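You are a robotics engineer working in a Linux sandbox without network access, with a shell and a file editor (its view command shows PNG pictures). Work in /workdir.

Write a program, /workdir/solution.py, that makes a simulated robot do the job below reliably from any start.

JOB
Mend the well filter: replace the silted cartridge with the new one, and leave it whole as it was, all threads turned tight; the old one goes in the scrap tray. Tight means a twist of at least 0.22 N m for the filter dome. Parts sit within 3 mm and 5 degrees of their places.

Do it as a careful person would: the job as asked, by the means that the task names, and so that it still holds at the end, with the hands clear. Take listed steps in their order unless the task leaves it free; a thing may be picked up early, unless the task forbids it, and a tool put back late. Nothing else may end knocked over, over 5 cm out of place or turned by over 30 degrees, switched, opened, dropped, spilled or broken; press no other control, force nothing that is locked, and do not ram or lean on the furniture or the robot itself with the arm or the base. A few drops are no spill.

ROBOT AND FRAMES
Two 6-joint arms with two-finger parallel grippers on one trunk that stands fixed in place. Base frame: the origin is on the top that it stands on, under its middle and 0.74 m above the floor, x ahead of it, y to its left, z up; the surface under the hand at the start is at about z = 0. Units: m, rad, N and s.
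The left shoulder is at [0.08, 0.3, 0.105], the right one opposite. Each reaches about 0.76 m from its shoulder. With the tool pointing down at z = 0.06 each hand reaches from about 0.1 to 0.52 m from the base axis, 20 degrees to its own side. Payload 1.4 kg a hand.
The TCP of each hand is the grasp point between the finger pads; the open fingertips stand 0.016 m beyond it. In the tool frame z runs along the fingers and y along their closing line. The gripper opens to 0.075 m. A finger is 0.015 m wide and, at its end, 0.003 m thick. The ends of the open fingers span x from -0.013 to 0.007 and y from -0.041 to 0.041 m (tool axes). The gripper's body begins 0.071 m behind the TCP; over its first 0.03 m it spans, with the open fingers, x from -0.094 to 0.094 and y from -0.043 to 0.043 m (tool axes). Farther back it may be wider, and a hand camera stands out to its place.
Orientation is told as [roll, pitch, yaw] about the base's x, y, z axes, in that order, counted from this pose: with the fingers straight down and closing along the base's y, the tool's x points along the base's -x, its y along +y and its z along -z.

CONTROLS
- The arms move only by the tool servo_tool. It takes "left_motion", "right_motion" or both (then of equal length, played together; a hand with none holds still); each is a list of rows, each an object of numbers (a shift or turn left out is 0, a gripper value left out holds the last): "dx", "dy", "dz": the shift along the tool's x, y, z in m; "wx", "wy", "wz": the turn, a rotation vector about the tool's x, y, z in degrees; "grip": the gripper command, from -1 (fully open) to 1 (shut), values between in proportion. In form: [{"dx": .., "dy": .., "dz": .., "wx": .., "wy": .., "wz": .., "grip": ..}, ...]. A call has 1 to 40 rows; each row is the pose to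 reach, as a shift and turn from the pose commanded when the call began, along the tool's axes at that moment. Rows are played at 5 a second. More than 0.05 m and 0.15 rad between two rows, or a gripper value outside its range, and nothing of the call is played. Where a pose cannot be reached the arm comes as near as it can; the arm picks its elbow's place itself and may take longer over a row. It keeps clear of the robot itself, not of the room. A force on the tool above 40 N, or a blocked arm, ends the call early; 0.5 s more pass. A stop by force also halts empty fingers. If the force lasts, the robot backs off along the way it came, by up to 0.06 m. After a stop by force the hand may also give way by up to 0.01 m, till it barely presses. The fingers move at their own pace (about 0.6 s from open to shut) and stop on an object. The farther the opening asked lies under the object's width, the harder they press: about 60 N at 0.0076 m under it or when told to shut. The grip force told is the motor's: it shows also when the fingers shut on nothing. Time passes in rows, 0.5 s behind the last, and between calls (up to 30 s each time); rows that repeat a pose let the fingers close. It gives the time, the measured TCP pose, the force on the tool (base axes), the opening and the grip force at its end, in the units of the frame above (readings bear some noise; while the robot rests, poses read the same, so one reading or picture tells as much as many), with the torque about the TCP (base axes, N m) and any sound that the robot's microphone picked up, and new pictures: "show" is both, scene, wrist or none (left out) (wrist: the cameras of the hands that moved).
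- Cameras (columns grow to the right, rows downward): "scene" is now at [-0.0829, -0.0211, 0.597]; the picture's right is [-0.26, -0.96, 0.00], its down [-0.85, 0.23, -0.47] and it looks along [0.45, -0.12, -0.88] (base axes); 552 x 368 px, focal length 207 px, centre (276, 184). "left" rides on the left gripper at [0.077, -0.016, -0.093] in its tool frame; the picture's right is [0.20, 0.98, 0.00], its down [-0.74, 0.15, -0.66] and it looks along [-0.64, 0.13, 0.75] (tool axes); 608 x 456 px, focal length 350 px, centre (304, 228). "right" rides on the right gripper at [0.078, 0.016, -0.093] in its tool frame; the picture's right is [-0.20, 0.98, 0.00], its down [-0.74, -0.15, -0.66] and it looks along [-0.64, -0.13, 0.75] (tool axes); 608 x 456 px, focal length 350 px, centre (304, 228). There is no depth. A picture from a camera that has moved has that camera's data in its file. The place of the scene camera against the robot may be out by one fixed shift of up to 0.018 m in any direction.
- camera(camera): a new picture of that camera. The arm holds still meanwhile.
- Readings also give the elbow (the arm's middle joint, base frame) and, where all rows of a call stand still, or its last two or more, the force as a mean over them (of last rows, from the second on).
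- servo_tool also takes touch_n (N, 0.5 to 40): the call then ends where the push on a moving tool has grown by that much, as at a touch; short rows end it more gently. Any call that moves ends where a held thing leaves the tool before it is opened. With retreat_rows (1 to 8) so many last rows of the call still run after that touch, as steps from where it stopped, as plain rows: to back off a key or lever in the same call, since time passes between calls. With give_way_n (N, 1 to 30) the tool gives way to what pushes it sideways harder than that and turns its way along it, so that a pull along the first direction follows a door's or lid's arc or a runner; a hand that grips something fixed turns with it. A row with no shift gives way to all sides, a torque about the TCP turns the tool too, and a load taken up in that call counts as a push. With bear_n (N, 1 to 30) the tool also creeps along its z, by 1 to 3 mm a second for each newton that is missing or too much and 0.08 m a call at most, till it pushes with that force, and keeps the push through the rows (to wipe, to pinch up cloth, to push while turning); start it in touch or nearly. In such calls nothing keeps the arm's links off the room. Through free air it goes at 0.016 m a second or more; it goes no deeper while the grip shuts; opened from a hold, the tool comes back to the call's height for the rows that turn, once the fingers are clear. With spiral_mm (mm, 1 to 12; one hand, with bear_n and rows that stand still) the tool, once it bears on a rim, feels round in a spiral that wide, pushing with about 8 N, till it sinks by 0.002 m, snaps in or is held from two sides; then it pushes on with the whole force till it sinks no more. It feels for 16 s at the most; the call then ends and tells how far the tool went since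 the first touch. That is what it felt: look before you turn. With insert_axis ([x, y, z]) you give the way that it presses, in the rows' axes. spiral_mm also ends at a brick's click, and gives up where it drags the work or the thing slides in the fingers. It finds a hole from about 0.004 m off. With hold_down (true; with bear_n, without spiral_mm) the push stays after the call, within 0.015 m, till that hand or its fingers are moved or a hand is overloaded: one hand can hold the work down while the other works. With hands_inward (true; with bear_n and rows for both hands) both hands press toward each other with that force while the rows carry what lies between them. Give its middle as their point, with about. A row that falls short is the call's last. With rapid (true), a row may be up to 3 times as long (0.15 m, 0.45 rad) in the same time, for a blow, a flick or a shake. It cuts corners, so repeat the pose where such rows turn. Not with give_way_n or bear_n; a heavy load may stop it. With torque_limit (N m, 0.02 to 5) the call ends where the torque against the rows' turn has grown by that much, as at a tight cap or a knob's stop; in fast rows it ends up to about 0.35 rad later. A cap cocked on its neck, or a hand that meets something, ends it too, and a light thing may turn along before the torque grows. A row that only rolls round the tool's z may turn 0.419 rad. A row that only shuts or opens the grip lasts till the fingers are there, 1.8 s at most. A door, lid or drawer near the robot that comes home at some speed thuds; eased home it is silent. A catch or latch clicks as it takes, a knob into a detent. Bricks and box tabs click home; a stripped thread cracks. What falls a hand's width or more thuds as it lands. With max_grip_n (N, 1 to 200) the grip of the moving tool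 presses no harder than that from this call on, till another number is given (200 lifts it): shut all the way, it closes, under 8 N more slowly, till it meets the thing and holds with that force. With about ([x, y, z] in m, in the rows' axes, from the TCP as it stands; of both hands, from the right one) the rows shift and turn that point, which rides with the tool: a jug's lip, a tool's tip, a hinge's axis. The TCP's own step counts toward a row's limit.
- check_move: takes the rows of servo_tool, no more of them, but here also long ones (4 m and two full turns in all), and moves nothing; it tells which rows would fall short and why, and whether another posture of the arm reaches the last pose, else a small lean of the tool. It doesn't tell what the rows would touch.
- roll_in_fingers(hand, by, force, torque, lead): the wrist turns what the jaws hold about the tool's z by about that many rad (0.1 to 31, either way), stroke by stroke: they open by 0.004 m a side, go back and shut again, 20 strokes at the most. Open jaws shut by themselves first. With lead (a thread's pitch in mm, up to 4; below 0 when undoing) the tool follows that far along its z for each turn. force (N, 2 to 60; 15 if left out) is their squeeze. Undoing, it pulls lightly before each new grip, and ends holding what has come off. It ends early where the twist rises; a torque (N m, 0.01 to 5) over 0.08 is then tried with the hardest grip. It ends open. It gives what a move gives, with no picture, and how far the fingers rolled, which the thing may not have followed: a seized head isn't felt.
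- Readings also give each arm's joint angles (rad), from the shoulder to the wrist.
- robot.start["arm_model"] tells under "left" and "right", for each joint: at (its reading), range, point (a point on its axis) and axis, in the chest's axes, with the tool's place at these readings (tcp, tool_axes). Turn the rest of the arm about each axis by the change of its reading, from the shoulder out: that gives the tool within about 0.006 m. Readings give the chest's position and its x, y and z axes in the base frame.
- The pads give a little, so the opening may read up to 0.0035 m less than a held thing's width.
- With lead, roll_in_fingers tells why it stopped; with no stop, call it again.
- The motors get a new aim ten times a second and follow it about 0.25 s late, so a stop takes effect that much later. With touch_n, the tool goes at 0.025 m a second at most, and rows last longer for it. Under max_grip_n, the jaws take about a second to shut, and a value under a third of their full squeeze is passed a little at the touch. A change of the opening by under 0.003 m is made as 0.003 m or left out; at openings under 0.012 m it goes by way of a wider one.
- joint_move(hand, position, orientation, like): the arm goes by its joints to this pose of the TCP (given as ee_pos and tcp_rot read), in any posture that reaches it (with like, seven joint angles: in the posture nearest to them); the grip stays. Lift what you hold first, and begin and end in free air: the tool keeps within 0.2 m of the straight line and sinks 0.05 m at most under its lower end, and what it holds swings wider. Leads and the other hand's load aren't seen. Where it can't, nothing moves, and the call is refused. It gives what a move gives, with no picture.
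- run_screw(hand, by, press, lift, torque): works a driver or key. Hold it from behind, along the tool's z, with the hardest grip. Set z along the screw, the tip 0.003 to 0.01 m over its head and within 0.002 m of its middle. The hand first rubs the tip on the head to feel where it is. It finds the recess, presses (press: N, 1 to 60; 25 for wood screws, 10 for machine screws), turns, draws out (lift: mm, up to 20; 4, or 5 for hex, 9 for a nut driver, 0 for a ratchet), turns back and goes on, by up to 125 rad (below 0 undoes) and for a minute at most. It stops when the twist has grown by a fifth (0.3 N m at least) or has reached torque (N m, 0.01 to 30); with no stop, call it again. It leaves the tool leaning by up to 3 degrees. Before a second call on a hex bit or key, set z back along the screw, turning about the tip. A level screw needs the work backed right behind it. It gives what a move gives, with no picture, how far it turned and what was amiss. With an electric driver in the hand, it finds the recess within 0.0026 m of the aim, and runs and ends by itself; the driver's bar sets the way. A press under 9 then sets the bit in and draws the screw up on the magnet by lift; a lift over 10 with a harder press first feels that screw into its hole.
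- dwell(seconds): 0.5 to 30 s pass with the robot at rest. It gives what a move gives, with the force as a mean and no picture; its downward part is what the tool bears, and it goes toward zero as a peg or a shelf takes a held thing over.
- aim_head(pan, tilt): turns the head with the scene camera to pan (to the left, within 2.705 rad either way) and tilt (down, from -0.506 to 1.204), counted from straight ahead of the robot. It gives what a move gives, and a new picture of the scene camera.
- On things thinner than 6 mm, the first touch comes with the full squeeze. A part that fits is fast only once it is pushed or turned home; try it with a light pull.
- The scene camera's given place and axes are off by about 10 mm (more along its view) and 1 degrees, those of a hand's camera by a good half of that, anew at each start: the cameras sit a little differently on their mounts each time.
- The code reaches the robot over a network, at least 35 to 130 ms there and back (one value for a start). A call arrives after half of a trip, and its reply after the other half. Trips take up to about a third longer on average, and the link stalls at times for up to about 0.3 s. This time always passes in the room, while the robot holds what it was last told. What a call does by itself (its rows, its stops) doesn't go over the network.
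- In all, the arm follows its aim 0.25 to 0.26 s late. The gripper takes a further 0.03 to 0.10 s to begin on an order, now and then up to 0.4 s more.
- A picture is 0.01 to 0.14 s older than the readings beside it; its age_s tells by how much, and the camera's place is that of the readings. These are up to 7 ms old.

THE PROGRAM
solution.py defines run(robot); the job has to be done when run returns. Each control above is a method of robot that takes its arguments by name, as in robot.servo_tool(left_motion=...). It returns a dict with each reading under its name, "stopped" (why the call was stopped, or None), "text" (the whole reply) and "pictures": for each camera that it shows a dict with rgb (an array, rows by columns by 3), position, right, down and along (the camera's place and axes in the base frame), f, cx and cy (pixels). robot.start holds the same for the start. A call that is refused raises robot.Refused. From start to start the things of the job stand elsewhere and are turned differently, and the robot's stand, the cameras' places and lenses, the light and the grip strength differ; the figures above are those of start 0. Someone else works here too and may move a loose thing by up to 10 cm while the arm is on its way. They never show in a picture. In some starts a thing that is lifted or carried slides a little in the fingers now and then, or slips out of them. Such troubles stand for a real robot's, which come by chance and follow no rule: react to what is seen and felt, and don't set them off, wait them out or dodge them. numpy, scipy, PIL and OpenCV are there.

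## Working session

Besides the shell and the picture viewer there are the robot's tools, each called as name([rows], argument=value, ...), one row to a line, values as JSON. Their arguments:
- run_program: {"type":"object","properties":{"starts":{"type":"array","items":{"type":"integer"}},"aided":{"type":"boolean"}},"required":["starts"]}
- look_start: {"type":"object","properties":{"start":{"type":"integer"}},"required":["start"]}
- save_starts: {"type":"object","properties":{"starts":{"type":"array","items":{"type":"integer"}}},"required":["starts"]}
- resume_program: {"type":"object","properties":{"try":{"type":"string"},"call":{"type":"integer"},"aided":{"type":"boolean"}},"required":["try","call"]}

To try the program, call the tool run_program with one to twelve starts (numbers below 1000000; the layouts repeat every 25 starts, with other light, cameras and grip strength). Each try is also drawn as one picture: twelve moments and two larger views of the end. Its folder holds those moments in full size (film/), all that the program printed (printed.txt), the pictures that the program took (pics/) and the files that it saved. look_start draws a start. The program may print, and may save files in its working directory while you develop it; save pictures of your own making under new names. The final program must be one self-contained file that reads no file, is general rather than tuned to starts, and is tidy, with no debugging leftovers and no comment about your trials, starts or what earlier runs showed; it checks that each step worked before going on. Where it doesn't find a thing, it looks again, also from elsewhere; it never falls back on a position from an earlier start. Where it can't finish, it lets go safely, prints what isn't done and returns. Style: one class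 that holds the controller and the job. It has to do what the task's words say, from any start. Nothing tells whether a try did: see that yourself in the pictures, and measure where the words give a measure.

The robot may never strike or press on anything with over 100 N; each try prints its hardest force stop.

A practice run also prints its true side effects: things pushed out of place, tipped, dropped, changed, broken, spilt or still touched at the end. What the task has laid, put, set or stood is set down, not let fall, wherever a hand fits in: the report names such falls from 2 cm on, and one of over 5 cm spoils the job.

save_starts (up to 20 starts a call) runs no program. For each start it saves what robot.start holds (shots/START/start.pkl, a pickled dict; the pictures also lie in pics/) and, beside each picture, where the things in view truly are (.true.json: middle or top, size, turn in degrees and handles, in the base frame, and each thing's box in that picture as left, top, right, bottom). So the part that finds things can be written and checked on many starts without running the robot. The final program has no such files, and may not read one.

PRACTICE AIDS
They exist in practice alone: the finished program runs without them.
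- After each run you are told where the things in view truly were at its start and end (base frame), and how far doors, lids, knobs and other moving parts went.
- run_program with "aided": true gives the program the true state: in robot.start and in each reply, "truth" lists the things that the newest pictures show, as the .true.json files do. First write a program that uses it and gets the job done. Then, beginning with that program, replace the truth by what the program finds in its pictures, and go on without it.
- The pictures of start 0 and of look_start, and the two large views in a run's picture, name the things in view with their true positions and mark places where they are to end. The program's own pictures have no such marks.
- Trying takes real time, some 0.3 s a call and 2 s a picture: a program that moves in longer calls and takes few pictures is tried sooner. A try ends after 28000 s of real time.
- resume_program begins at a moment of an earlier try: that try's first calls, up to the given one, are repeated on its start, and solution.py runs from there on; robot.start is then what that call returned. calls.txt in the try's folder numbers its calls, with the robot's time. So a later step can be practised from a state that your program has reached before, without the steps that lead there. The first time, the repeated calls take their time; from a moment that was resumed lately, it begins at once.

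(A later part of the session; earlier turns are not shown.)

```bash
cd /workdir && cat src/b_vision.py
```

```text
    # ------------------------------------------------------------ pictures

    def develop(self, picture, arm=None):
        """A picture with its material maps, judged against the colour of the bench."""
        shot = Record(rgb=cv2.GaussianBlur(picture["rgb"].astype(np.float32), (0, 0), 0.7), arm=arm,
                      given=camera_pose(picture), f=picture["f"], centre=np.array([picture["cx"], picture["cy"]]) - 0.5)
        shot.open = self.unhidden(shot)
        red, green, blue = np.moveaxis(np.log(shot.rgb + 8), -1, 0)
        colours = np.array([blue - red, green - 0.6 * red - 0.4 * blue, green])
        cool, tint, shot.light = colours - self.bench_colour(shot, colours)[:, None, None]
        blue, red = ramp(cool, 0.66, 0.95), ramp(-tint, 0.2, 0.35)
        steel = ramp(cool, 0.12, 0.36) * (1 - blue)
        dark = ramp(cool - 0.35 * shot.light, 0.18, 0.48) * ramp(-shot.light, 0.1, 0.45) * (1 - blue)
        brown = ramp(-cv2.GaussianBlur(tint, (0, 0), 1), 0.025, 0.07) * (1 - red) * (1 - steel)
        grain = 255 * ramp(abs(shot.light - cv2.GaussianBlur(shot.light, (0, 0), 2)), 0.015, 0.05)
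        shot.wires = cv2.medianBlur(grain.astype(np.uint8), 9) / 255
        shot.maps = np.array([blue, steel * (1 - dark), steel, dark, red, brown, np.maximum(steel, shot.wires), 0 * red])
        return shot

    def bench_colour(self, shot, colours):
        """The coolness, tint and lightness of the wood that a picture shows close by."""
        middle = shot.given[:3, 3] * [1, 1, 0] if shot.arm else (0.27, 0, 0)
        points = grid(span(0.25, 0.005), span(0.25, 0.005), [0]) + middle
        pixels = self.pixels(shot, apply(np.linalg.inv(self.camera(shot)), points))
        cool, tint, _ = samples = np.array([self.sample(colour, pixels) for colour in colours])
        wood = (self.sample(shot.open, pixels) > 0) & (cool > -1.1) & (cool < -0.28) & (tint > -0.15)
        return np.median(samples[:, wood] if wood.any() else samples, 1)

    def camera(self, shot, errors=None):
        if shot.arm is None:
            return shot.given
        errors = shot.arm.errors if errors is None else errors
        return self.tool(shot.arm, errors=errors) @ shot.arm.mount @ pose(errors[15:18], errors[18:21])

    @staticmethod
    def pixels(shot, points):
        return points[..., :2] / np.maximum(points[..., 2:], 1e-3) * shot.f + shot.centre

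    @staticmethod
    def sample(image, pixels, *layer):
        where = np.broadcast_arrays(*layer, pixels[..., 1], pixels[..., 0])
        return map_coordinates(image, where, order=1, mode="nearest")

    def unhidden(self, shot):
        """The pixels of a picture that the robot doesn't cover."""
        mask = np.zeros(shot.rgb.shape[:2], np.uint8)
        mask[2:-2, 2:-2] = 1
        view = np.linalg.inv(self.camera(shot))
        if shot.arm:
            mask[-50:] = 0
            for finger in self.fingers(shot.arm):
                corners = self.pixels(shot, apply(view @ self.tool(shot.arm) @ finger, SHAPES["finger"].corners))
                for part in (corners[:8], corners[8:]):
                    cv2.fillConvexPoly(mask, cv2.convexHull(part.round().astype(np.int32)), 0)
        balls = np.vstack([POLE] + [np.c_[self.spheres(arm, arm.q)] for arm in self.arms if arm is not shot.arm])
        for centre, radius in zip(apply(view, balls[:, :3]), balls[:, 3]):
            if centre[2] > 0.05:
                size = (radius + 6 * MM) * shot.f * norm(centre) / centre[2] ** 2
                cv2.circle(mask, self.pixels(shot, centre).round().astype(int), int(min(size, 200)), 0, -1)
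        return mask

    def project(self, shot, form, places):
        """A shape's edge samples at poses in the camera's frame: points, pixels and outward normals."""
        eyes = -np.einsum("kji,kj->ki", places[:, :3, :3], places[:, :3, 3])
        points, tangents, outwards = outline(form, eyes)
        seen = apply(places, points)
        pixels = self.pixels(shot, seen)
        along, out = (self.pixels(shot, apply(places, points + 1e-4 * d)) - pixels for d in (tangents, outwards))
        normals = along[..., ::-1] * [1, -1] / (norm(along)[..., None] + 1e-12)
        return seen, pixels, normals * np.sign((normals * out).sum(-1, keepdims=True))

    def contrast(self, shot, name, places, reach=4 * MM):
        """For each pose, how well a thing's materials end at its edges in a picture."""
        form, view, scores = SHAPES[name], np.linalg.inv(self.camera(shot)), []
        for batch in np.array_split(places, len(places) // 1000 + 1):
            seen, pixels, normals = self.project(shot, form, view @ batch)
            step = normals * np.maximum(reach * shot.f / np.maximum(seen[..., 2:], 0.05), 1.5)
            inside, outside = (self.sample(shot.maps, pixels + side * step, form.material) for side in (-1, 1))
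            valid = (self.sample(shot.open, pixels) > 0) & (seen[..., 2] > 0.03) & (form.material != SHADE)
            expected = np.maximum(valid.sum(1), 0.6 * (form.material != SHADE).sum())
            scores.append(((inside - outside) * valid).sum(1) / expected)
        return np.concatenate(scores)

    def search(self, shot, name, centre, extent, yaws=None, tilt=0, choosy=False):
        """The best pose of a thing that rests round a point, from coarse to fine, and its score."""
        form = SHAPES[name]
        step, turn, rest = form.stride, form.stride / form.radius, resting(form, tilt * DEG)
        period = 2 * np.pi if tilt else form.period
        points = grid(span(extent, step), span(extent, step), [0]) + centre
        points = points[self.plausible(shot, name, points + apply(rest, form.corners)[:, 2].mean() * UP, choosy)]
        rows = np.array([(*point, yaw) for point in points for yaw in yaws or np.arange(0, period + 1e-6, turn)])
        if not len(rows):
            return pose(centre), 0
        offsets = grid([-1, 0, 1], [-1, 0, 1], [0], [-1, 0, 1] if period else [0])
        for keep in (30, 12, 6, 1):
            scores = self.contrast(shot, name, standing(rows) @ rest, max(step, 4 * MM))
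            best = rows[np.argsort(-scores)[:keep]]
            step, turn = step / 2, turn / 2
            rows = np.unique((best[:, None] + offsets * [step, step, 0, turn]).reshape(-1, 4).round(6), axis=0)
        return standing(best)[0] @ rest, scores.max()

    def plausible(self, shot, name, points, choosy):
        """At which points a thing's middle would be in the picture, within the arms' range and not in another thing.

        A choosy search also wants it in plain sight, of the right colour, and off the arms' stands and the decoys.
        """
        form, view = SHAPES[name], np.linalg.inv(self.camera(shot))
        seen, others = apply(view, points), [other for other in self.things if other not in (name, "tray")]
        pixels, away = self.pixels(shot, seen), np.min([norm(points - arm.points[0]) for arm in self.arms], 0)
        free = (seen[:, 2] > 0.04) & (abs(pixels - shot.centre) < shot.centre).all(1) & (away < RANGE + form.radius)
        for other in others:
            if self.things[other].on is None:
                feet = apply(np.linalg.inv(self.where(other)), points * [1, 1, 0])
                free &= distance(SHAPES[other], feet) > 5 * MM
        if choosy:
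            likely = shot.maps[form.material[-1]] * cv2.erode(shot.open, np.ones((15, 15)))
            free &= (away > 0.16) & (self.sample(likely, pixels) > 0.2)
            free &= self.in_sight(shot, seen, pixels, [(other, view @ self.where(other)) for other in others])
            for decoy in self.decoys:
                free &= norm((points - decoy)[:, :2]) > 0.03
        return free

    def agreement(self, shot, name, places, blur):
        """For each pose, how well a picture's edges of any colour run along those of a thing and its load."""
        down, right = np.gradient(np.log(shot.rgb + 8), axis=(0, 1))
        slopes = right + 1j * down
        grain = (slopes ** 2).sum(-1) / ((abs(slopes) ** 2).sum(-1) + 0.04 ** 2) * shot.open
        grain = np.array([cv2.GaussianBlur(part, (0, 0), blur) - cv2.GaussianBlur(part, (0, 0), 8)
                          for part in (grain.real, grain.imag)])
        view, back, scores = np.linalg.inv(self.camera(shot)), np.linalg.inv(self.where(name)), []
        for part in (name, *self.stack(name)):
            _, pixels, normals = self.project(shot, SHAPES[part], view @ places @ back @ self.where(part))
            x, y = np.moveaxis(normals, -1, 0)
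            scores.append(self.sample(grain, pixels, 0) * (x * x - y * y) + self.sample(grain, pixels, 1) * 2 * x * y)
        return np.hstack(scores).mean(1)

    def hone(self, shot, name, frame, rows, steps):
        """The pose of a thing that agrees best with a picture, and its score.

        Begins with rows of shifts and turns in a frame's axes, and goes on in ever finer steps; small changes win.
        """
        local, offsets = np.linalg.inv(frame) @ self.where(name), grid(*[[-1, 0, 1] if s else [0] for s in steps])
        for keep, blur in (25, 2), (8, 1.2), (3, 0.7), (1, 0.7):
            places = frame @ np.array([pose(row[:3], row[3:]) for row in rows]) @ local
            scores = self.agreement(shot, name, places, blur) - abs(rows) @ [3, 3, 1, 0.15, 0.15, 0.15]
            best = np.argsort(-scores)[:keep]
            steps = np.multiply(steps, [0.6, 0.8, 0.6, 0.6, 0.6, 0.6])
            rows = np.unique((rows[best, None] + offsets * steps).reshape(-1, 6).round(6), axis=0)
        return places[best[0]], scores.max()

    def find_in_hand(self, shot, name):
        """Searches the ways a thing can have slid and pitched in the fingers."""
        step, turn = 1.5 * MM, 2.5 * DEG
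        rows = grid(span(9 * MM, step), [0], span(16 * MM, step) + 9 * MM, [0], span(15 * DEG, turn), [0])
        place, score = self.hone(shot, name, self.tool(), rows, [step, 0.8 * MM, step, 0, turn, 0])
        if score > 0.08:
            self.note(name, np.linalg.inv(self.tool()) @ place, "hand")

    def study(self, shot, name):
        """Finds in a close picture how a fallen part has come to rest, without its load; tells whether it is there."""
        centre, step, finds = self.middle(name) * [1, 1, 0], 1.5 * MM, []
        for load in self.stack(name):
            del self.things[load]
        for tilt in RESTS[name]:
            self.note(name, self.search(shot, name, centre, 0.12, tilt=tilt, choosy=True)[0])
            turn = 4 * DEG if tilt else 0
            rows = grid(span(9 * MM, step), span(9 * MM, step), [0], [0], [0], span(4 * turn, 4 * DEG))
            place, score = self.hone(shot, name, upright(self.middle(name)), rows, [step, step, 0, 0, 0, turn])
            finds.append((score + 0.3 * self.contrast(shot, name, place[None])[0], place))
        score, place = max(finds, key=lambda found: found[0])
        self.note(name, place)
        return score > 0.25

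    def tell_ends(self, shot, name, before):
        """Records a fallen part the right way round: as before, unless wires show which end of the screen is open."""
        form, place = SHAPES[name], self.where(name)
        evidence = 0.05 * place[:3, 2] @ before[:3, 2]
        if name == "screen":
            eye = np.linalg.inv(place) @ self.camera(shot)
            toward = eye[:3, 3] - form.height / 2 * UP
            ring = np.array(disc(0, 0, 60 * (toward[2] > 0), 18.5, SHADE, 24))[:, :3] * MM
            wires = self.sample(shot.wires, self.pixels(shot, apply(np.linalg.inv(eye), ring))).mean()
            evidence += (0.8 - wires) * np.sign(toward[2]) * ramp(abs(toward[2]) / norm(toward), 0.3, 0.5)
        if evidence < -0.01 and name != "bung" and not self.stack(name):
            self.note(name, place @ pose(form.height * UP, (0, np.pi, 0)))

    def rib_turn(self, shot):
        """How far the dome's rib is seen turned from its recorded pose."""
        form, turns = SHAPES["dome"], span(np.pi / 2, 1.5 * DEG)
        places = np.linalg.inv(self.camera(shot)) @ self.where("dome") @ standing(grid([0], [0], [0], turns))
        _, pixels, normals = (values[:, form.material == SHADE] for values in self.project(shot, form, places))
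        inside, outside = (self.sample(shot.light, pixels + side * normals) for side in (-1.5, 1.5))
        blue = self.sample(shot.maps[BLUE], pixels - 2 * normals) * self.sample(shot.open, pixels)
        return turns[(abs(inside - outside).clip(max=0.25) * blue).sum(1).argmax()]

    def bare(self, point, radius=0.055):
        """Whether there is nothing but the bench round a point, in the newest overview that shows it."""
        offsets = grid(span(radius, 0.005), span(radius, 0.005), [0])
        for shot in reversed(self.overviews):
            pixels = self.pixels(shot, apply(np.linalg.inv(self.camera(shot)), point + offsets[norm(offsets) < radius]))
            if self.sample(shot.open, pixels).mean() > 0.95:
                return (self.sample(shot.maps[[BLUE, STEEL, DARK, RED]].max(0), pixels) > 0.5).mean() < 0.08
        return False

    def not_red(self, shot):
        """The share of the tray's recorded opening that a picture shows in another colour, the load apart."""
        view = np.linalg.inv(self.camera(shot))
        seen = apply(view @ self.where("tray"), grid(span(0.087, 0.003), span(0.063, 0.003), [0.035]))
        pixels = self.pixels(shot, seen)
        wider = np.diag([1.15, 1.15, 1.1, 1]) @ pose(-3 * MM * UP)
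        load = [(name, view @ self.where(name) @ wider) for name in self.stack("hand")]
        shown = self.in_sight(shot, seen, pixels, load) & (self.sample(shot.open, pixels) > 0)
        return 1 - (self.sample(shot.maps[RED], pixels[shown]) > 0.3).sum() / max(shown.sum(), 1)

    def edge_shifts(self, shot, pixels, normals, material, reach, sharp):
        """How far along its normal each edge is seen, if at all: where its material ends, or at any sharp step."""
        steps = span(reach.max() + 2, 0.5)
        lines = pixels[:, None] + steps[:, None] * normals[:, None]
        if sharp:
            colours = np.stack([self.sample(shot.rgb[..., k], lines) for k in range(3)], -1)
            strength, least = norm(colours[:, 2:-4] - colours[:, 4:-2]), 6
        else:
            profile = self.sample(shot.maps, lines, material[:, None])
            strength, least = profile[:, :-6] - profile[:, 6:], 0.3
        before, middle, after = strength[:, :-2], strength[:, 1:-1], strength[:, 2:]
        nearness = (steps[4:-4] / reach[:, None]) ** 2
        merit = np.where((middle > before) & (middle >= after) & (middle > least) & (nearness <= 1),
                         middle * np.exp(-nearness), 0)
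        best = np.arange(len(pixels)), merit.argmax(1)
        bend = (before - 2 * middle + after)[best] - 1e-9
        shifts = steps[4:-4][best[1]] + np.clip(0.25 * (before - after)[best] / bend, -0.25, 0.25)
        return shifts, merit[best] > 0

    # ------------------------------------------------------------ where things are

    def note(self, name, place, on=None):
        """Records a thing's pose: on the bench, in the "hand", or on another thing."""
        self.things[name] = Record(place=place, on=on)

    def set_on(self, name, place, on=None):
        """Records that a thing stands at a pose of the base frame, on the bench or on another thing."""
        self.note(name, np.linalg.inv(self.where(on)) @ place if on else place, on)

    def stack(self, name):
        """The things that rest on a thing."""
        above = [other for other, thing in self.things.items() if thing.on == name]
        return above + [upper for other in above for upper in self.stack(other)]

    def where(self, name, tool=None, nudges=None):
        thing, pivot = self.things[name], pose(SHAPES[name].grip)
        place = thing.place
        if nudges and name in nudges:
            place = place @ pivot @ nudges[name] @ np.linalg.inv(pivot)
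        if thing.on == "hand":
            return (self.tool() if tool is None else tool) @ place
        return self.where(thing.on, tool, nudges) @ place if thing.on else place

    def middle(self, name):
        return (self.where(name) @ pose(SHAPES[name].height / 2 * UP))[:3, 3]

    def fit(self, shot, spreads, needed):
        """Fits outlines to a hand's picture, which refines the arm's errors and the things' poses.

        spreads gives six standard deviations for each thing to be fitted. Nothing is changed
        unless the needed ones are clearly seen.
        """
        arm, size = shot.arm, len(ARM_SPREAD)
        prior = np.r_[arm.errors, np.zeros(6 * len(spreads))]
        cov = block_diag(arm.cov, np.diag(np.concatenate(list(spreads.values())) ** 2))

        def nudges(state):
            return {name: pose(*row) for name, row in zip(spreads, state[size:].reshape(-1, 2, 3))}

        def bodies(state):
            tool, moved = self.tool(arm, errors=state[:size]), nudges(state)
            places = [self.where(name, tool, moved) for name in self.things]
            places += [tool @ moved.get("finger", np.eye(4)) @ finger for finger in self.fingers(arm)]
            return np.linalg.inv(self.camera(shot, state[:size])) @ places

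        names = [*self.things, "finger", "finger"]
        rates = np.array([bodies(prior + step) for step in 1e-5 * np.eye(len(prior))]) @ np.linalg.inv(bodies(prior))
        rates = np.concatenate([rates[..., :3, 3], rates[..., [2, 0, 1], [1, 2, 0]]], -1) / 1e-5
        state, information, matched = prior, np.linalg.inv(cov), {}
        for narrowing in (1, 0.7, 0.5, 0.3, 0.15, 0.05, 0, 0, 0):
            places, terms = bodies(state), []
            for k, name in enumerate(names):
                if name not in spreads:
                    continue
                seen, pixels, normals = (a[0] for a in self.project(shot, SHAPES[name], places[k:k + 1]))
                visible = self.in_sight(shot, seen, pixels, zip(names, places))
                seen, pixels, normals, material = (a[visible] for a in (seen, pixels, normals, SHAPES[name].material))
                matched[name] = 0
                if len(seen) < 10:
                    continue
                gradient = np.c_[normals * shot.f, -((pixels - shot.centre) * normals).sum(1)] / seen[:, 2:]
                rows = np.c_[gradient, np.cross(seen, gradient)] @ rates[:, k].T
                reach = np.clip(2.5 * narrowing * np.sqrt((rows @ cov * rows).sum(1)), 2.5, 25)
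                shifts, found = self.edge_shifts(shot, pixels, normals, material, reach, narrowing == 0)
                matched[name] = (found & (abs(shifts) < 1)).sum() / max(len(seen), 25)
                terms.append(np.c_[rows, shifts + rows @ (state - prior), reach][found])
            if not terms:
                return False
            terms = np.vstack(terms)
            rows, shifts, reach = terms[:, :-2], terms[:, -2], terms[:, -1]
            for scale in (1, 0.4, 0.2):
                misfit = (shifts - rows @ (state - prior)) / (scale * reach)
                weighted = rows.T / (1 + misfit ** 2) / (0.6 * reach) ** 2
                posterior = np.linalg.inv(information + weighted @ rows)
                state = prior + posterior @ weighted @ shifts
        if any(matched[name] < MATCHED.get(name, 0.5) for name in needed):
            return False
        arm.errors, arm.cov = state[:size], posterior[:size, :size]
        for name, nudge in nudges(state).items():
            if name in self.things and name != "filter":
                pivot = pose(SHAPES[name].grip)
                self.things[name].place = self.things[name].place @ pivot @ nudge @ np.linalg.inv(pivot)
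        return True

    def in_sight(self, shot, seen, pixels, bodies):
        """Which points, given in the camera's frame, are in the picture with nothing in front."""
        height, width = shot.open.shape
        visible = (seen[:, 2] > 0.02) & (pixels > 3).all(1) & (pixels < [width - 4, height - 55]).all(1)
        for name, place in bodies:
            back = np.linalg.inv(place)
            visible[visible] = ~blocks(SHAPES[name], back[:3, 3], apply(back, seen[visible]))
        return visible
```

```bash
cd /workdir && cat src/c_motion.py
```

```text
    # ------------------------------------------------------------ moving

    def call(self, control, **arguments):
        self.take_readings(getattr(self.robot, control)(**arguments))
        return self.reply

    def play(self, targets, grip=None, **options):
        """Takes the motors through joint targets and tells whether nothing stopped them.

        The aim keeps its lead over the motors and takes up the friction of each joint that reverses.
        """
        arm = self.arm
        aims, lead = [arm.aim], arm.aim - arm.q - FRICTION * arm.sense
        for before, q in zip([arm.q, *targets], targets):
            arm.sense = np.where(abs(q - before) > 0.08 * DEG, np.sign(q - before), arm.sense)
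            aim = np.clip(q + lead + FRICTION * arm.sense, *(arm.limits + [[0.015], [-0.015]]))
            shift, turn = gap(self.chain(arm, aims[-1])[0], self.chain(arm, aim)[0])
            aims += list(np.linspace(aims[-1], aim, int(max(norm(shift) / 0.042, norm(turn) / 0.135)) + 2)[1:])
        for first in range(0, len(aims) - 1, 40):
            start, *places = (self.chain(arm, aim)[0] for aim in aims[first:first + 41])
            steps = (gap(np.eye(4), np.linalg.inv(start) @ place) for place in places)
            rows = [dict(zip(ROW, np.r_[shift, turn / DEG].tolist()), **({"grip": grip} if grip else {}))
                    for shift, turn in steps]
            reply = self.call("servo_tool", **{arm.side + "_motion": rows}, **options)
            stopped = reply["stopped"] or "out of reach" in reply["text"]
            arm.aim = aims[first + len(rows)]
            if stopped or "bear_n" in options:
                arm.aim, arm.sense = arm.q, np.zeros(6)
            self.mind_load()
            if stopped:
                return False
        return True

    def load(self):
        """The thing that the fingers hold, or None."""
        return next((name for name, thing in self.things.items() if thing.on == "hand"), None)

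    def holds(self, name):
        return abs(self.arm.width - WIDTHS[name]) < 4 * MM

    def mind_load(self):
        """Breaks off if the load has left the fingers, and records it where it will have landed."""
        name = self.load()
        if name and not self.holds(name):
            place = self.where(name)
            if norm((place[:3, 3] - self.pivot)[:2]) < 0.015:
                self.set_on(name, upright(self.seat(name)[:3, 3], yaw_of(place)), "filter")
            else:
                self.set_on(name, upright(self.middle(name) * [1, 1, 0], yaw_of(place)))
            raise RuntimeError(f"the {name} slipped out of the fingers")

    def posture(self, arm, goal, q=None, lean=0.0, margin=0.04):
        """Joint angles within the limits for a pose, or None. To reach it, the hand may lean about its load's foot."""
        axis = np.cross(direction(self.bearing(arm, goal[:3, 3] - 0.16 * goal[:3, 2])), UP)
        foot, angle = self.where(self.load(), goal) if self.load() else goal, 0.0
        while angle <= lean:
            found = self.solve(arm, turned(goal, axis * angle, foot[:3, 3]), q)
            excess = 0.1 if found is None else max((found - arm.limits[1]).max(), (arm.limits[0] - found).max()) + margin
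            if excess <= 0:
                return found
            angle += max(0.4 * excess, 0.3 * DEG)
        return None

    def postures(self, places, lean, first=None):
        """Joint angles for one pose after another, or None if any is out of reach."""
        found = [first]
        for place in places:
            found.append(self.posture(self.arm, place, found[-1], lean))
            if found[-1] is None:
                return None
        return found[1:]

    def follow(self, places, lean=12 * DEG, **options):
        targets = self.postures(places, lean)
        if targets is None:
            raise RuntimeError("a pose is out of the arm's reach")
        return self.play(targets, **options)

    def glide(self, goal, step=0.02, **options):
        return self.follow(between(self.tool(), goal, step), **options)

    def slide(self, goal, stage=0.015, **options):
        """Goes straight and slowly to a pose in stages, each of which makes up for what the last one missed."""
        return all(self.glide(place, 3 * MM, **options) for place in between(self.tool(), goal, stage))

    def bear(self, rows=3, **options):
        """Lets the hand creep straight down till something bears it; returns how far it sank."""
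        before = self.tool()
        self.play([self.arm.q] * rows, bear_n=8, insert_axis=(-before[2, :3]).tolist(), **options)
        return before[2, 3] - self.tool()[2, 3]

    def sink(self, goal, stage):
        """Goes down to a pose; tells whether it got there. Friction can feign a touch, so each is tried."""
        for _ in range(8):
            if self.slide(goal, stage, touch_n=10):
                return True
            if self.bear() < 4 * MM:
                break
        return False

    def settle(self, goal, point=(0, 0, 0), tolerance=0.8 * MM):
        """Goes to a pose and makes one point of the tool frame exact, by the big joints, which stick least."""
        arm = self.arm
        self.glide(goal, 4 * MM)
        for _ in range(4):
            here, there = (apply(place, np.array([point]))[0] for place in (self.tool(), goal))
            if not tolerance < norm(there - here) < 8 * MM:
                break
            _, points, axes = self.chain(arm, arm.q)
            step = np.linalg.solve(np.cross(axes[:3], here - points[:3]).T, there - here)
            self.play([arm.q + share * np.r_[step, 0, 0, 0] for share in (0.4, 0.8)])

    def squeeze(self, force):
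        """Shuts the fingers with this force, or opens them wide for 0."""
        if force:
            self.play([self.arm.q] * 4, grip=1, max_grip_n=force)
        else:
            self.play([self.arm.q] * 2, grip=-1)

    # ------------------------------------------------------------ keeping clear

    @staticmethod
    def bearing(arm, point):
        return np.arctan2(*(point - arm.points[0])[1::-1])

    def root(self, name):
        """What a thing rests on in the end: the "hand", or the lowest thing of its stack."""
        while name != "hand" and self.things[name].on:
            name = self.things[name].on
        return name

    def clearance(self, arm, q, ignore=()):
        """The least gap between an arm at these joint angles, with what it holds, and all else."""
        centres, radii = (values[1:] for values in self.spheres(arm, q))
        own = len(centres) - len(HAND) - 2 * len(FINGER)
        for name in self.stack("hand"):
            corners = apply(self.where(name, self.tool(arm, q)), SHAPES[name].corners)
            centres, radii = np.vstack([centres, corners]), np.r_[radii, np.zeros(len(corners))]
        heights = centres[:, 2] - radii
        gaps = [heights.min() + 15 * MM, heights[:own + len(HAND)].min() - 5 * MM]
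        for name in self.things:
            if self.root(name) not in ("hand", *ignore):
                local = apply(np.linalg.inv(self.where(name)), centres)
                gaps.append((distance(SHAPES[name], local) - radii).min() - DOUBT.get(name, 0))
        for other in self.arms:
            balls, sizes = self.spheres(other, q if other is arm else other.rest)
            balls = np.c_[balls[:2], sizes[:2]] if other is arm else np.c_[balls, sizes + ARMS_APART]
            balls = np.vstack([balls, np.r_[apply(self.stand(other), other.points)[0], 0.05], POLE, TRUNK])
            first = own if other is arm else 0
            apart = norm(centres[first:, None] - balls[:, :3]) - radii[first:, None] - balls[:, 3]
            gaps.append(apart.min() - 8 * MM)
        return min(gaps)

    def route(self, goal, height, dip):
        """Poses up, round the arm's stand at a height, and down; dip draws the middle toward the stand."""
        ends, foot = (self.tool(), goal), self.arm.points[0] * [1, 1, 0]
        tops = [raised(end, height - end[2, 3]) for end in ends]
        bearings = [self.bearing(self.arm, end[:3, 3]) for end in ends]
        first, last = (np.linalg.inv(upright(foot, bearing)) @ top for bearing, top in zip(bearings, tops))
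        sweep, radius = wrap(bearings[1] - bearings[0]), max(first[0, 3], last[0, 3])
        count = int(max(abs(sweep) * max(radius / 0.025, 9), dip / 0.008, len(between(first, last, 0.025)))) + 1
        across = []
        for share in np.linspace(0, 1, count + 1)[1:]:
            place = blend(first, last, share)
            place[0, 3] = max(place[0, 3] - dip * np.sin(np.pi * share), min(place[0, 3], 0.15))
            across.append(upright(foot, bearings[0] + sweep * share) @ place)
        return between(ends[0], tops[0], 0.02), across, between(tops[1], goal, 0.02)

    def by_joints(self, up, across, down):
        """Joint angles for a route on which the wrist can't keep to the poses across."""
        first, last = self.postures(up, 25 * DEG), self.postures(across[-1:] + down, 25 * DEG, self.arm.zero)
        return first and last and first + list(np.linspace(first[-1], last[0], len(across) + 1)[1:-1]) + last

    def travel(self, goal):
        """Goes to a pose by the lowest way that is clear; tells whether there is one."""
        floor, ways = max(self.tool()[2, 3], goal[2, 3]), []
        for rise, dip in grid([0, 0.02, 0.04, 0.07, 0.1, 0.14], [0, 0.06, 0.13]):
            up, across, down = self.route(goal, floor + rise, dip)
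            targets = self.postures(up + across + down, 25 * DEG) or self.by_joints(up, across, down)
            if targets is not None:
                rooms = [self.clearance(self.arm, q) for q in targets[len(up) - 1:]]
                room = min(rooms[:-len(down)])
                if min(rooms) > -2 * MM and room > min(rooms[-1] - 2 * MM, 5 * MM):
                    ways.append((room - 0.05 * rise, targets + targets[-1:]))
                    if room > 18 * MM:
                        break
        return bool(ways) and self.play(max(ways, key=lambda way: way[0])[1])

    def go(self, goal):
        if not (self.travel(goal) or self.travel(goal)):
            raise RuntimeError("there is no clear way for the arm")

    @staticmethod
    def hovering(arm, heading, radius, height=0.21, tilt=17 * DEG):
        """A pose well above the bench."""
        return hand_pose(arm.points[0] * [1, 1, 0] + radius * direction(heading) + height * UP, heading, tilt)

    def back_off(self):
        """Draws the hand up and back from its first place, which may be a tight one, by the clearest straight way."""
        arm = self.arm
        goals = [self.hovering(arm, heading * DEG, radius) for radius in (0.21, 0.28) for heading in (0, 15, -15)]
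        ways = filter(None, (self.postures(between(self.tool(), goal, 0.02), 25 * DEG) for goal in goals))
        self.play(max(ways, key=lambda way: np.mean([min(self.clearance(arm, q), 0.04) for q in way]), default=[]))
        arm.rest = arm.q

    def retire(self):
        """Takes the working arm to a place of rest that is well clear of the filter."""
        rests = [self.hovering(self.arm, heading * DEG, 0.29) for heading in (0, 20, -20, 45, -45)]
        if not any(self.travel(rest) for rest in rests if norm((rest[:3, 3] - self.pivot)[:2]) > 0.1):
            raise RuntimeError("there is no clear way to a place of rest")
        self.arm.rest = self.arm.q

    def nearest_arm(self, name):
        return min(self.arms, key=lambda arm: norm(arm.points[0] - self.middle(name)))

    def use(self, arm):
        """Makes an arm the working one, calibrated, and lets the other rest."""
        if arm is not self.arm:
            self.retire()
            self.arm = arm
        if not arm.calibrated:
            self.calibrate()

    @staticmethod
    def holding(name, place, heading, angle):
        """The pose of a hand that holds a thing at a place: from a heading, at an angle to the thing's axis."""
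        form = SHAPES[name]
        grip = form.grip if abs(angle) < 110 * DEG else form.height * UP - form.grip
        return hand_pose(apply(place, grip[None])[0], heading, angle - lean_of(place, heading)) @ pose(-form.reach * UP)

    def approach(self, arm, name, place, angle, headings=None):
        """The merit and the heading of the best way to hold a thing at a place, at an angle to its axis."""
        bearing, rise = self.bearing(arm, place[:3, 3]), self.headroom(name, place) - 5 * MM
        ignore = [self.root(name)] if self.root(name) != "filter" else []
        ignore += [other for other in ("filter", "tray") if self.stands_in(other, place)]
        if headings is None:
            headings = bearing + SWINGS if abs(place[2, 2]) > 0.95 else yaw_of(place) + np.array([0, np.pi])
        best = -np.inf, None
        for heading in headings if norm(place[:3, 3] - arm.points[0]) < RANGE else []:
            tilt, hand = wrap(angle - lean_of(place, heading)), self.holding(name, place, heading, angle)
            cost = (6 * abs(wrap(heading - bearing)) + 12 * abs(tilt - 10 * DEG) + 40 * max(tilt - 25 * DEG, 0)) * MM
            if abs(tilt) > 62 * DEG or 20 * MM - cost < best[0]:
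                continue
            low = self.posture(arm, hand, arm.zero, margin=0.09)
            high = None if low is None else self.posture(arm, raised(hand, rise), low, margin=0.06)
            if high is not None:
                room = min(20 * MM, *(self.clearance(arm, q, ignore) for q in (low, high)))
                if room > 2 * MM and room - cost > best[0]:
                    best = room - cost, heading
        return best

    def stands_in(self, name, place):
        local = apply(np.linalg.inv(self.where(name)), place[None, :3, 3] * [1, 1, 0])
        return distance(SHAPES[name], local)[0] < 1 * MM

    def headroom(self, name, place):
        """How far a thing has to rise from a place to be free of what is round it."""
        tops = {"filter": CLEAR_HEIGHT[name], "tray": SHAPES["tray"].height}
        top = next((top for other, top in tops.items() if self.stands_in(other, place)), 12 * MM)
        return top + 12 * MM - apply(place, SHAPES[name].corners)[:, 2].min()

    def grips(self, name, place, target):
        """The ways to take a thing from a place to a target: merit, arm, the hand's angle to it and its heading."""
        options = []
        for arm in self.arms:
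            bearing = self.bearing(arm, place[:3, 3])
            ribs = [align(yaw_of(place), bearing)] if name == "dome" else None
            for angle in TILTS if is_upright(place) else span(50 if name == "bung" else 130, 10) * DEG:
                merit, heading = self.approach(arm, name, place, angle, ribs)
                if heading is not None:
                    merit += self.approach(arm, name, target, angle)[0] - 10 * MM * (arm is not self.arm)
                    options.append((merit, arm, angle, heading))
        return [option for option in options if option[0] > -np.inf]

    def plan(self, name, target):
        options = self.grips(name, self.where(name), target)
        if not options:
            raise RuntimeError(f"no hand can take the {name} where it has to go")
        return max(options, key=lambda option: option[0])[1:]
```

```bash
cd /workdir && sed -n 1,330p src/d_job.py
```

```text
    # ------------------------------------------------------------ finding things

    def look(self):
        side = self.arm.side
        return self.develop(self.robot.camera(camera=side)["pictures"][side], self.arm)

    def overlook(self, pan=0.0):
        reply = self.call("aim_head", pan=float(self.gaze[0] + pan), tilt=float(self.gaze[1]))
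        self.overviews.append(self.develop(reply["pictures"]["scene"]))
        return self.overviews[-1]

    def lookouts(self):
        """Pictures of the bench from one place after another."""
        yield self.overlook()
        toward = self.bearing(self.arm, self.pivot)
        for heading in (0, toward + 40 * DEG, toward - 40 * DEG, toward):
            if self.travel(self.hovering(self.arm, heading, 0.22)):
                yield self.look()
                yield self.overlook()
        for pan in (-0.6, 0.6):
            yield self.overlook(pan)

    def pick_out(self, shot, name, centre=(0.3, 0, 0), extent=0.8, fallen=False):
        """Searches a picture for a thing on the bench, and records it if it is clearly there."""
        yaws, tilts = [yaw_of(self.where(name))] if name == "dome" else None, RESTS[name] if fallen else [0]
        finds = [self.search(shot, name, centre, extent, yaws, tilt, fallen) for tilt in tilts]
        place, score = max(finds, key=lambda found: found[1])
        if score > CLEARLY[name]:
            self.note(name, place)
        return score > CLEARLY[name]

    def find(self, *names):
        for shot in self.lookouts():
            names = [name for name in names if not self.pick_out(shot, name, fallen=name in self.fallen)]
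            if not names:
                return
        raise RuntimeError(f"the {names[0]} is nowhere to be seen")

    def track_down(self, name):
        """Looks closely for a fallen part: where it should have landed, then at one likely spot after another."""
        self.decoys = []
        if name == "old cartridge" and self.tray_is_filled():
            return self.note(name, pose(), "tray")
        for _ in range(6):
            if self.visit(name):
                return
            self.decoys.append(self.middle(name))
            self.find(name)
        raise RuntimeError(f"the {name} can't be made out")

    def tray_is_filled(self):
        return self.visit("tray") and self.not_red(self.look()) > 0.07

    def find_leaflet(self, shots):
        """Records the leaflet, which faces the robot and stands in the arms' way, from the clearest picture."""
        finds = [self.search(shot, "leaflet", (0.3, 0, 0), 0.8) for shot in shots]
        for place, score in sorted(finds, key=lambda found: found[1]):
            if score > CLEARLY["leaflet"] and np.linalg.inv(place)[1, 3] < -0.16:
                self.note("leaflet", place)

    def find_filter(self, shots):
        """Records the filter, which its blue parts give away, from the clearest picture; tells whether it is seen."""
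        blues = [self.search(shot, "dome", (0.3, 0, SEATS["dome"]), 0.7)[0][:3, 3] * [1, 1, 0] for shot in shots]
        for extent in (0.02, 0.12):
            finds = [self.search(shot, "filter", blue, extent) for shot, blue in zip(shots, blues)]
            place, score = max(finds, key=lambda found: found[1])
            if score > CLEARLY["filter"]:
                self.pivot = place[:3, 3]
                self.note("filter", place)
                self.note("wall", place)
                self.note("dome", pose(SEATS["dome"] * UP), "filter")
                return True
        return False

    def calibrate(self):
        """Learns the working arm's errors from pictures of the filter and of its own fingers."""
        arm, good = self.arm, 0
        self.back_off()
        for swing, tilt, back, height in VIEWS:
            heading = self.bearing(arm, self.pivot) + swing * DEG
            if not self.travel(hand_pose(self.pivot + height * UP - back * direction(heading), heading, tilt * DEG)):
                continue
            shot = self.look()
            if not good:
                self.fit(shot, {"finger": FIXED}, ["finger"])
                place, score = self.search(shot, "filter", self.pivot, 0.08, [yaw_of(self.where("filter"))])
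                if score < 0.15:
                    continue
                arm.errors[9:12] -= place[:3, 3] - self.pivot
            good += self.fit(shot, {"filter": FIXED, **{name: SEATED for name in self.stack("filter")}}, ["filter"])
        if good < 3:
            raise RuntimeError("the hand's camera doesn't make out the filter")
        arm.calibrated = True

    def measure(self, shot, name, spread):
        """Fits a thing, what rests on it and the filter; tells whether it is seen, a screen with its bung."""
        spreads = {name: spread, **{other: SEATED for other in self.stack(name)}, "filter": FIXED}
        return self.fit(shot, spreads, [name, "bung"] if "bung" in spreads else [name])

    def spot(self, name):
        """Measures with the hand's camera where a thing is; tells whether it is there."""
        shot, records, before, on = self.look(), dict(self.things), self.where(name), self.things[name].on
        fallen = name in self.fallen and not on
        seen = (is_upright(before) and (on or self.pick_out(shot, name, before[:3, 3] * [1, 1, 0], 0.15))
                and self.measure(shot, name, SEATED if on else LOOSE))
        if fallen and not seen:
            self.things[name] = records[name]
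            seen = self.study(shot, name)
        if not seen:
            self.things = records
        elif fallen:
            self.tell_ends(shot, name, before)
        elif name == "dome":
            self.things[name].place = self.things[name].place @ pose(turn=self.rib_turn(shot) * UP)
            self.measure(shot, name, TURNING)
        return seen

    def examine(self, name):
        """Like spot, but looks again from either side before it gives a thing up."""
        views = [turned(raised(self.tool(), 0.01), swing * UP, self.where(name)[:3, 3]) for swing in (0.5, -0.5)]
        return self.spot(name) or any(self.travel(view) and self.spot(name) for view in views)

    def visit(self, name):
        """Takes a hand to where its camera has a thing on the bench in view, and examines the thing."""
        point = self.middle(name)
        for arm in sorted(self.arms, key=lambda arm: arm is not self.arm):
            away = norm(point - arm.points[0])
            radius = np.clip(away - 0.1, 0.14, 0.4)
            tilt = max(np.arctan2(away - radius, 0.14) - 27 * DEG, -4 * DEG)
            if away < RANGE:
                self.use(arm)
                if self.travel(self.hovering(arm, self.bearing(arm, point), radius, 0.14, tilt)):
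                    return self.examine(name)
        return False

    # ------------------------------------------------------------ where things go

    def seat(self, name):
        return raised(self.where("filter"), THREAD_START if name == "dome" else SEATS[name])

    def room(self, name, points):
        """How far points are from all else that stands on the bench; loose things get a wider berth."""
        return np.min([distance(SHAPES[other], apply(np.linalg.inv(self.where(other)), points))
                       - (0.03 if other != "filter" else 0) for other in self.things
                       if self.things[other].on is None and other != name], 0)

    def roomy_spots(self, name):
        """Points of the bench that are clear of the other things and easy to reach, the best first."""
        spots = apply(self.where("filter"), grid(span(0.36, 0.02), span(0.16, 0.02), [0]))
        room = self.room(name, spots + 0.01 * UP)
        radii = norm((spots - self.arm.points[0])[:, :2])
        merits = room.clip(max=0.085) - 0.12 * norm(spots - self.pivot) - 0.2 * abs(radii - 0.27)
        usable = (room > 0.045) & (radii > 0.2) & (radii < 0.46) & (norm(spots) > 0.13) & (spots[:, 0] > 0.04)
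        return spots[usable][np.argsort(-merits[usable])]

    def parking(self, name):
        """A place near the filter, seen to be bare, for a part that has come off."""
        spare = "new cartridge"
        for count, shot in enumerate(self.lookouts()):
            if name != spare and self.things[spare].on is None:
                self.pick_out(shot, spare, self.where(spare)[:3, 3], 0.15)
            for spot in filter(self.bare, self.roomy_spots(name)):
                if self.approach(self.arm, name, upright(spot), 20 * DEG)[0] > (8 * MM if count < 3 else 0):
                    return upright(spot)
        raise RuntimeError(f"there is no room to set the {name} down")

    def halfway(self, name):
        """A place on the bench to which one grip takes a thing: standing, or else lying so that it can be stood up."""
        now = self.where(name)
        spots = [self.parking(name)[:3, 3], self.middle(name) * [1, 1, 0]]
        spots += filter(self.bare, self.roomy_spots(name)[::5])
        for place in map(upright, spots):
            if self.grips(name, now, place):
                return place
        for spot in spots if not is_upright(now) else []:
            for yaw in np.arange(0, 360, 30) * DEG:
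                place = upright(spot, yaw) @ resting(SHAPES[name], RESTS[name][1] * DEG)
                if self.grips(name, place, upright(spot)) and self.grips(name, now, place):
                    return place
        raise RuntimeError(f"no hand can get at the {name}")

    def scrap_place(self):
        """Measures the tray; returns the place on its floor, well inside its walls, that is easiest to reach."""
        for _ in range(3):
            if self.visit("tray"):
                break
            self.find("tray")
        else:
            raise RuntimeError("the tray can't be made out")
        arm, now = self.nearest_arm("tray"), self.where("old cartridge")
        spots = apply(self.where("tray"), grid(span(0.045, 0.005), span(0.02, 0.005), [4 * MM]))
        radii = norm(spots - arm.points[0])
        spot = spots[np.argmin(abs(radii - radii.clip(0.21, 0.42)) + 0.3 * norm(spots - spots.mean(0)))]
        tilt = 0 if is_upright(now) else np.copysign(np.pi / 2, lean_of(now, self.bearing(arm, now[:3, 3])))
        return upright(spot, self.bearing(arm, spot)) @ resting(SHAPES["old cartridge"], tilt)

    # ------------------------------------------------------------ taking and setting down

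    def standoff(self, name, place, heading, angle):
        """A pose of the hand above and behind a thing's place, from which its camera sees that place."""
        back = 0.03 * ramp(norm((place[:3, 3] - self.arm.points[0])[:2]), 0.12, 0.17)
        shift = (0.045 if name == "dome" else 0.06) * UP - back * direction(heading)
        return pose(shift) @ self.holding(name, place, heading, angle)

    def grasp(self, name, goal):
        """Lowers the open hand round a thing and shuts it; tells whether the thing is held."""
        if self.sink(goal, 0.02) or norm(gap(self.tool(), goal)[0]) < 5 * MM:
            self.settle(goal, tolerance=1.2 * MM)
            self.squeeze(SQUEEZE[name])
            if self.holds(name):
                self.note(name, np.linalg.inv(self.tool()) @ spun(self.where(name), self.tool()), "hand")
                return True
            self.squeeze(0)
        return False

    def lift(self, name, place, on):
        """Lifts the held thing clear of its place and tells whether it came; if not, the hand leaves it there."""
        free = name != "dome" or on != "filter" or self.comes_off()
        if free and self.slide(raised(self.tool(), self.headroom(name, place) - self.height(name, place)), 0.012):
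            return True
        self.slide(raised(self.tool(), -self.height(name, place)))
        self.set_on(name, place, on)
        self.squeeze(0)
        self.slide(raised(self.tool(), 0.04), 0.02)
        return False

    def take(self, name, target):
        """Grasps a thing in a way that suits its target, and lifts it clear."""
        for _ in range(6):
            arm, angle, heading = self.plan(name, target)
            self.use(arm)
            before = self.where(name)
            self.go(self.standoff(name, before, heading, angle))
            if not self.examine(name):
                self.find(name)
                continue
            place, on = self.where(name), self.things[name].on
            turn = wrap(yaw_of(place) - heading, np.pi) if name == "dome" or abs(place[2, 2]) < 0.95 else 0
            if norm(gap(before, place)[0]) > 0.02 or abs(turn) > 15 * DEG or before[:3, 2] @ place[:3, 2] < 0.9:
                continue
            goal = self.holding(name, place, heading + turn, angle)
            self.glide(raised(goal, 0.04))
            if not self.grasp(name, goal):
                self.glide(raised(goal, 0.045))
            elif self.lift(name, place, on):
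                return
            elif name == "dome" and on == "filter":
                self.screw_off(np.pi)
        raise RuntimeError(f"the {name} couldn't be taken")

    def setting(self, name, target, heading):
        """The pose of the hand in which the held thing rests on a target."""
        return spun(target, upright(target[:3, 3], heading)) @ np.linalg.inv(self.things[name].place)

    def height(self, name, target):
        return self.where(name)[2, 3] - target[2, 3]

    def bring(self, name, target):
        """Carries the held thing to just above a target; returns the hand's heading and picture there."""
        self.find_in_hand(self.look(), name)
        held = self.things[name]
        self.note(name, target)
        angles = np.array([0, 3, -3]) * DEG + np.arctan2(-held.place[0, 2], -held.place[2, 2])
        headings = (self.approach(self.arm, name, target, angle)[1] for angle in angles)
        heading = next((each for each in headings if each is not None), None)
        self.things[name] = held
        if heading is None:
            raise RuntimeError(f"the {name} can't be brought to its place")
        self.go(raised(self.setting(name, target, heading), self.headroom(name, target)))
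        shot = self.look()
        self.find_in_hand(shot, name)
        return heading, shot

    def lower(self, name, target, heading):
        """Lowers the held thing toward a target till something bears it."""
        goal = self.setting(name, target, heading)
        self.settle(raised(goal, self.headroom(name, target) - 5 * MM), self.things[name].place[:3, 3])
        if self.sink(goal, 0.012):
            self.bear(5)

    def let_go(self, name, target, on=None):
        """Opens the hand, draws it back and sees that the thing stands on its target."""
        self.set_on(name, spun(target, self.where(name)), on)
        self.squeeze(0)
        self.slide(raised(self.tool(), 0.04), 0.02)
        self.glide(pose(0.02 * UP - 0.03 * direction(yaw_of(self.tool()))) @ self.tool(), lean=25 * DEG)
        seen = self.tray_is_filled() if on == "tray" else self.examine(name)
        if not seen or (on == "filter" and norm(gap(self.where(name), target)[0]) > 3.5 * MM):
            raise RuntimeError(f"the {name} isn't where it was set down")

    def park(self, name, target):
        """Sets the held thing down on the bench or in the tray."""
        heading, shot = self.bring(name, target)
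        on = "tray" if self.stands_in("tray", target) else None
        if on:
            self.fit(shot, {"tray": LOOSE}, [])
            if self.not_red(shot) > 0.08:
                raise RuntimeError("the tray isn't where it was")
        self.lower(name, target, heading)
        if self.height(name, target) > 0.02:
            self.slide(raised(self.tool(), 0.02))
            raise RuntimeError(f"something lies where the {name} was to stand")
        self.let_go(name, target, on)

    def insert(self, name, target):
        """Sets the held part into its seat; where it catches on a rim, it feels round for the way in."""
        heading = self.bring(name, target)[0]
        for _ in range(3):
            self.lower(name, target, heading)
            if self.height(name, target) > 2.5 * MM:
                self.bear(spiral_mm=7)
            if self.height(name, target) < 2.5 * MM:
                return self.let_go(name, target, "filter")
            self.slide(raised(self.tool(), self.headroom(name, target) - self.height(name, target)), 0.012)
            self.find_in_hand(self.look(), name)
        raise RuntimeError(f"the {name} doesn't go into its seat")

    def roll_out(self, name):
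        """Draws a lying part away from what hems it in, cradled under the tips of the half open fingers."""
        place, middle = self.where(name), self.middle(name)
        shift = max(np.outer([0.04, -0.04], place[:3, 1]), key=lambda side: self.room(name, middle[None] + side)[0])
        self.use(self.nearest_arm(name))
        heading = align(yaw_of(place), self.bearing(self.arm, middle))
        self.play([self.arm.q] * 3, grip=0.1)
        self.go(hand_pose(middle + (SHAPES[name].radius + 0.03) * UP, heading, 5 * DEG))
        self.bear(10)
        self.glide(pose(shift) @ self.tool(), 3 * MM, bear_n=8)
        self.note(name, pose(shift) @ place)
        self.glide(raised(self.tool(), 0.025))
```

```bash
cd /workdir && sed -n 330,700p src/d_job.py
```

```text
        self.glide(raised(self.tool(), 0.025))
        self.free_hand()
        self.track_down(name)

    def carry(self, name, put, target):
        """Takes a thing to a target, by way of the bench if one grip won't do."""
        for _ in range(4):
            place = self.where(name)
            if self.grips(name, place, target):
                break
            if abs(place[2, 2]) < 0.1 and not self.grips(name, place, place):
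                self.roll_out(name)
            else:
                halfway = self.halfway(name)
                self.take(name, halfway)
                self.park(name, halfway)
        self.take(name, target)
        put(name, target)

    def move(self, name, put, destination):
        """Takes a thing to its destination; a mishap begins it anew, with the thing taken to have fallen."""
        mishap = None
        for _ in range(6):
            try:
                if mishap:
                    print(f"Trying again, because {mishap}.")
                    self.fallen |= {name} & set(RESTS)
                    self.free_hand()
                if name in self.fallen and self.root(name) != "filter":
                    self.track_down(name)
                if self.things[name].on != "tray":
                    self.carry(name, put, destination())
                return
            except RuntimeError as trouble:
                mishap = trouble
        raise mishap

    def free_hand(self):
        """Sets down what the hand still holds, and draws it back."""
        name = self.load()
        if name:
            self.park(name, self.parking(name))
        else:
            self.squeeze(0)
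            self.glide(raised(self.tool(), np.clip(0.2 - self.tool()[2, 3], 0, 0.03)), lean=25 * DEG)

    # ------------------------------------------------------------ the thread

    def rib_pose(self, heading, rise=0.0):
        return hand_pose(self.pivot + (self.where("dome")[2, 3] + SHAPES["dome"].grip[2] + rise) * UP, heading, 0)

    def reach_rib(self):
        """Brings the nearer hand over the dome and looks at it; returns the arm's bearing."""
        self.use(self.nearest_arm("filter"))
        bearing = self.bearing(self.arm, self.pivot)
        self.go(self.rib_pose(bearing, 0.025))
        self.spot("dome")
        return bearing

    def roll_to(self, heading, rise):
        """Turns the hand about the filter's axis, a little above the rib's place."""
        bearing = self.bearing(self.arm, self.pivot)
        now = bearing + wrap(yaw_of(self.tool()) - bearing)
        headings = np.linspace(now, heading, int(abs(heading - now) / 0.12) + 2)
        self.follow([self.rib_pose(each, rise) for each in headings])

    def grip_rib(self, sense):
        """Grips the dome's rib at the start of a stroke; returns the hand's heading."""
        for _ in range(3):
            heading = align(yaw_of(self.where("dome")), self.bearing(self.arm, self.pivot) - sense * 15 * DEG)
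            self.roll_to(heading, 10 * MM)
            if self.spot("dome"):
                heading = align(yaw_of(self.where("dome")), heading)
                self.settle(self.rib_pose(heading), tolerance=1.2 * MM)
                self.squeeze(SQUEEZE["dome"])
                if self.holds("dome"):
                    return heading
                self.leave_rib()
        raise RuntimeError("the dome's rib couldn't be gripped")

    def leave_rib(self):
        self.squeeze(0)
        self.glide(raised(self.tool(), 10 * MM))

    def twist(self, heading, angle, step=0.12, pull=0.0, **options):
        """Turns the gripped dome along its thread; returns how far it went."""
        start, shares = self.where("dome")[2, 3], np.linspace(0, angle, int(abs(angle) / step) + 2)[1:]
        rises = np.clip(start + shares * LEAD, SEATS["dome"], THREAD_START) - start + pull
        self.follow([self.rib_pose(heading + share, rise) for share, rise in zip(shares, rises)], **options)
        angle = angle / 2 + wrap(yaw_of(self.tool()) - heading - angle / 2)
        height = np.clip(start + angle * LEAD, SEATS["dome"], THREAD_START)
        self.set_on("dome", upright(self.pivot + height * UP, heading + angle), "filter")
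        return angle

    def comes_off(self):
        """Tries the held dome with a light pull, and with a turn backward in case its thread has caught again."""
        start = self.tool()
        self.glide(turned(raised(start, 6 * MM), 15 * DEG * UP, self.pivot), 1.5 * MM)
        return self.tool()[2, 3] - start[2, 3] > 3.5 * MM

    def screw_off(self, angle):
        """Undoes the dome by at least an angle, pulling it off the thread's end, till its rib points along the arm."""
        bearing, stopped = self.reach_rib(), False
        for _ in range(20):
            heading = self.grip_rib(1)
            last = bearing - heading > angle + 0.3
            stroke = max(bearing - heading, 0.1) if last else bearing + np.pi / 2 - heading
            angle -= self.twist(heading, stroke, pull=(4 if stopped else 1.5) * MM, torque_limit=0.8)
            stopped = self.reply["stopped"]
            self.leave_rib()
            if last and not stopped:
                return
        raise RuntimeError("the dome doesn't come off its thread")

    def screw_on(self):
        """Turns the dome down its thread till it binds; tells whether it is home and tight there."""
        bearing = self.reach_rib()
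        for _ in range(20):
            heading, bound = self.grip_rib(-1), False
            heading += self.twist(heading, bearing - np.pi / 2 - heading, pull=-1.5 * MM, torque_limit=0.25)
            if self.reply["stopped"]:
                while not bound and heading > bearing - 105 * DEG:
                    heading += self.twist(heading, -3 * DEG, 1 * DEG)
                    home = self.where("dome")[2, 3] < SEATS["dome"] + 2.5 * MM
                    bound = self.reply[self.arm.side + "_moment"][2] > (TIGHT if home else TIGHT / 2)
            self.leave_rib()
            if bound:
                return home
        return False

    # ------------------------------------------------------------ the job

    def survey_the_bench(self):
        for attempt in range(2):
            if attempt:
                for self.arm in self.arms:
                    self.back_off()
            shots = [self.overlook(pan) for pan in (-0.6, 0.6, 0)]
            self.find_leaflet(shots)
            if self.find_filter(shots):
                break
        else:
            raise RuntimeError("the filter is nowhere to be seen")
        self.arm = self.nearest_arm("filter")
        self.calibrate()
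        self.find("tray", "new cartridge")

    def unscrew_the_dome(self):
        self.screw_off(THREAD_ANGLE)

    def set_the_dome_aside(self):
        self.move("dome", self.park, lambda: self.parking("dome"))

    def set_the_screen_aside(self):
        self.set_on("screen", self.seat("screen"), "filter")
        self.set_on("bung", self.seat("bung"), "screen")
        self.move("screen", self.park, lambda: self.parking("screen"))

    def take_out_the_old_cartridge(self):
        """Scraps it at once, unless it falls where no hand gets at it before the other parts are gone."""
        self.set_on("old cartridge", self.seat("old cartridge"), "filter")
        try:
            self.scrap_the_old_cartridge()
        except RuntimeError:
            if self.things["old cartridge"].on:
                raise
            self.free_hand()

    def scrap_the_old_cartridge(self):
        if self.things["old cartridge"].on != "tray":
            self.move("old cartridge", self.park, self.scrap_place)

    def fit_the_new_cartridge(self):
        self.move("new cartridge", self.insert, lambda: self.seat("new cartridge"))

    def refit_the_screen(self):
        self.move("screen", self.insert, lambda: self.seat("screen"))

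    def refit_the_bung(self):
        """The bung rides on the screen; it needs putting back only if a fall has parted the two."""
        if "bung" not in self.things:
            self.set_on("bung", self.seat("bung"), "screen")
            if not self.examine("bung"):
                self.fallen.add("bung")
                self.find("bung")
                self.move("bung", self.insert, lambda: self.seat("bung"))

    def refit_the_dome(self):
        self.move("dome", self.insert, lambda: self.seat("dome"))

    def tighten_the_dome(self):
        for attempt in range(3):
            if attempt:
                self.screw_off((THREAD_START - self.where("dome")[2, 3]) / LEAD + np.pi)
            if self.screw_on():
                return
        raise RuntimeError("the dome doesn't come home tight")

    def work(self):
        steps = [self.survey_the_bench, self.unscrew_the_dome, self.set_the_dome_aside, self.set_the_screen_aside,
                 self.take_out_the_old_cartridge, self.fit_the_new_cartridge, self.refit_the_screen,
                 self.refit_the_bung, self.refit_the_dome, self.tighten_the_dome, self.scrap_the_old_cartridge]
        try:
            while steps:
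                steps[0]()
                steps.pop(0)
        except (RuntimeError, self.robot.Refused) as trouble:
            print(f"Stopped, because {trouble}. Not done:", ", ".join(s.__name__.replace("_", " ") for s in steps))
        if self.arm.calibrated:
            self.withdraw()

    def withdraw(self):
        """Ends with the hand empty and clear; a load with no place to go is set down where it is."""
        with suppress(RuntimeError, self.robot.Refused):
            self.free_hand()
        with suppress(RuntimeError, self.robot.Refused):
            name = self.load()
            if name:
                while self.bear(15) > 0.02:
                    pass
                self.set_on(name, self.where(name))
                self.free_hand()
            self.retire()


def run(robot):
    FilterService(robot).work()
```

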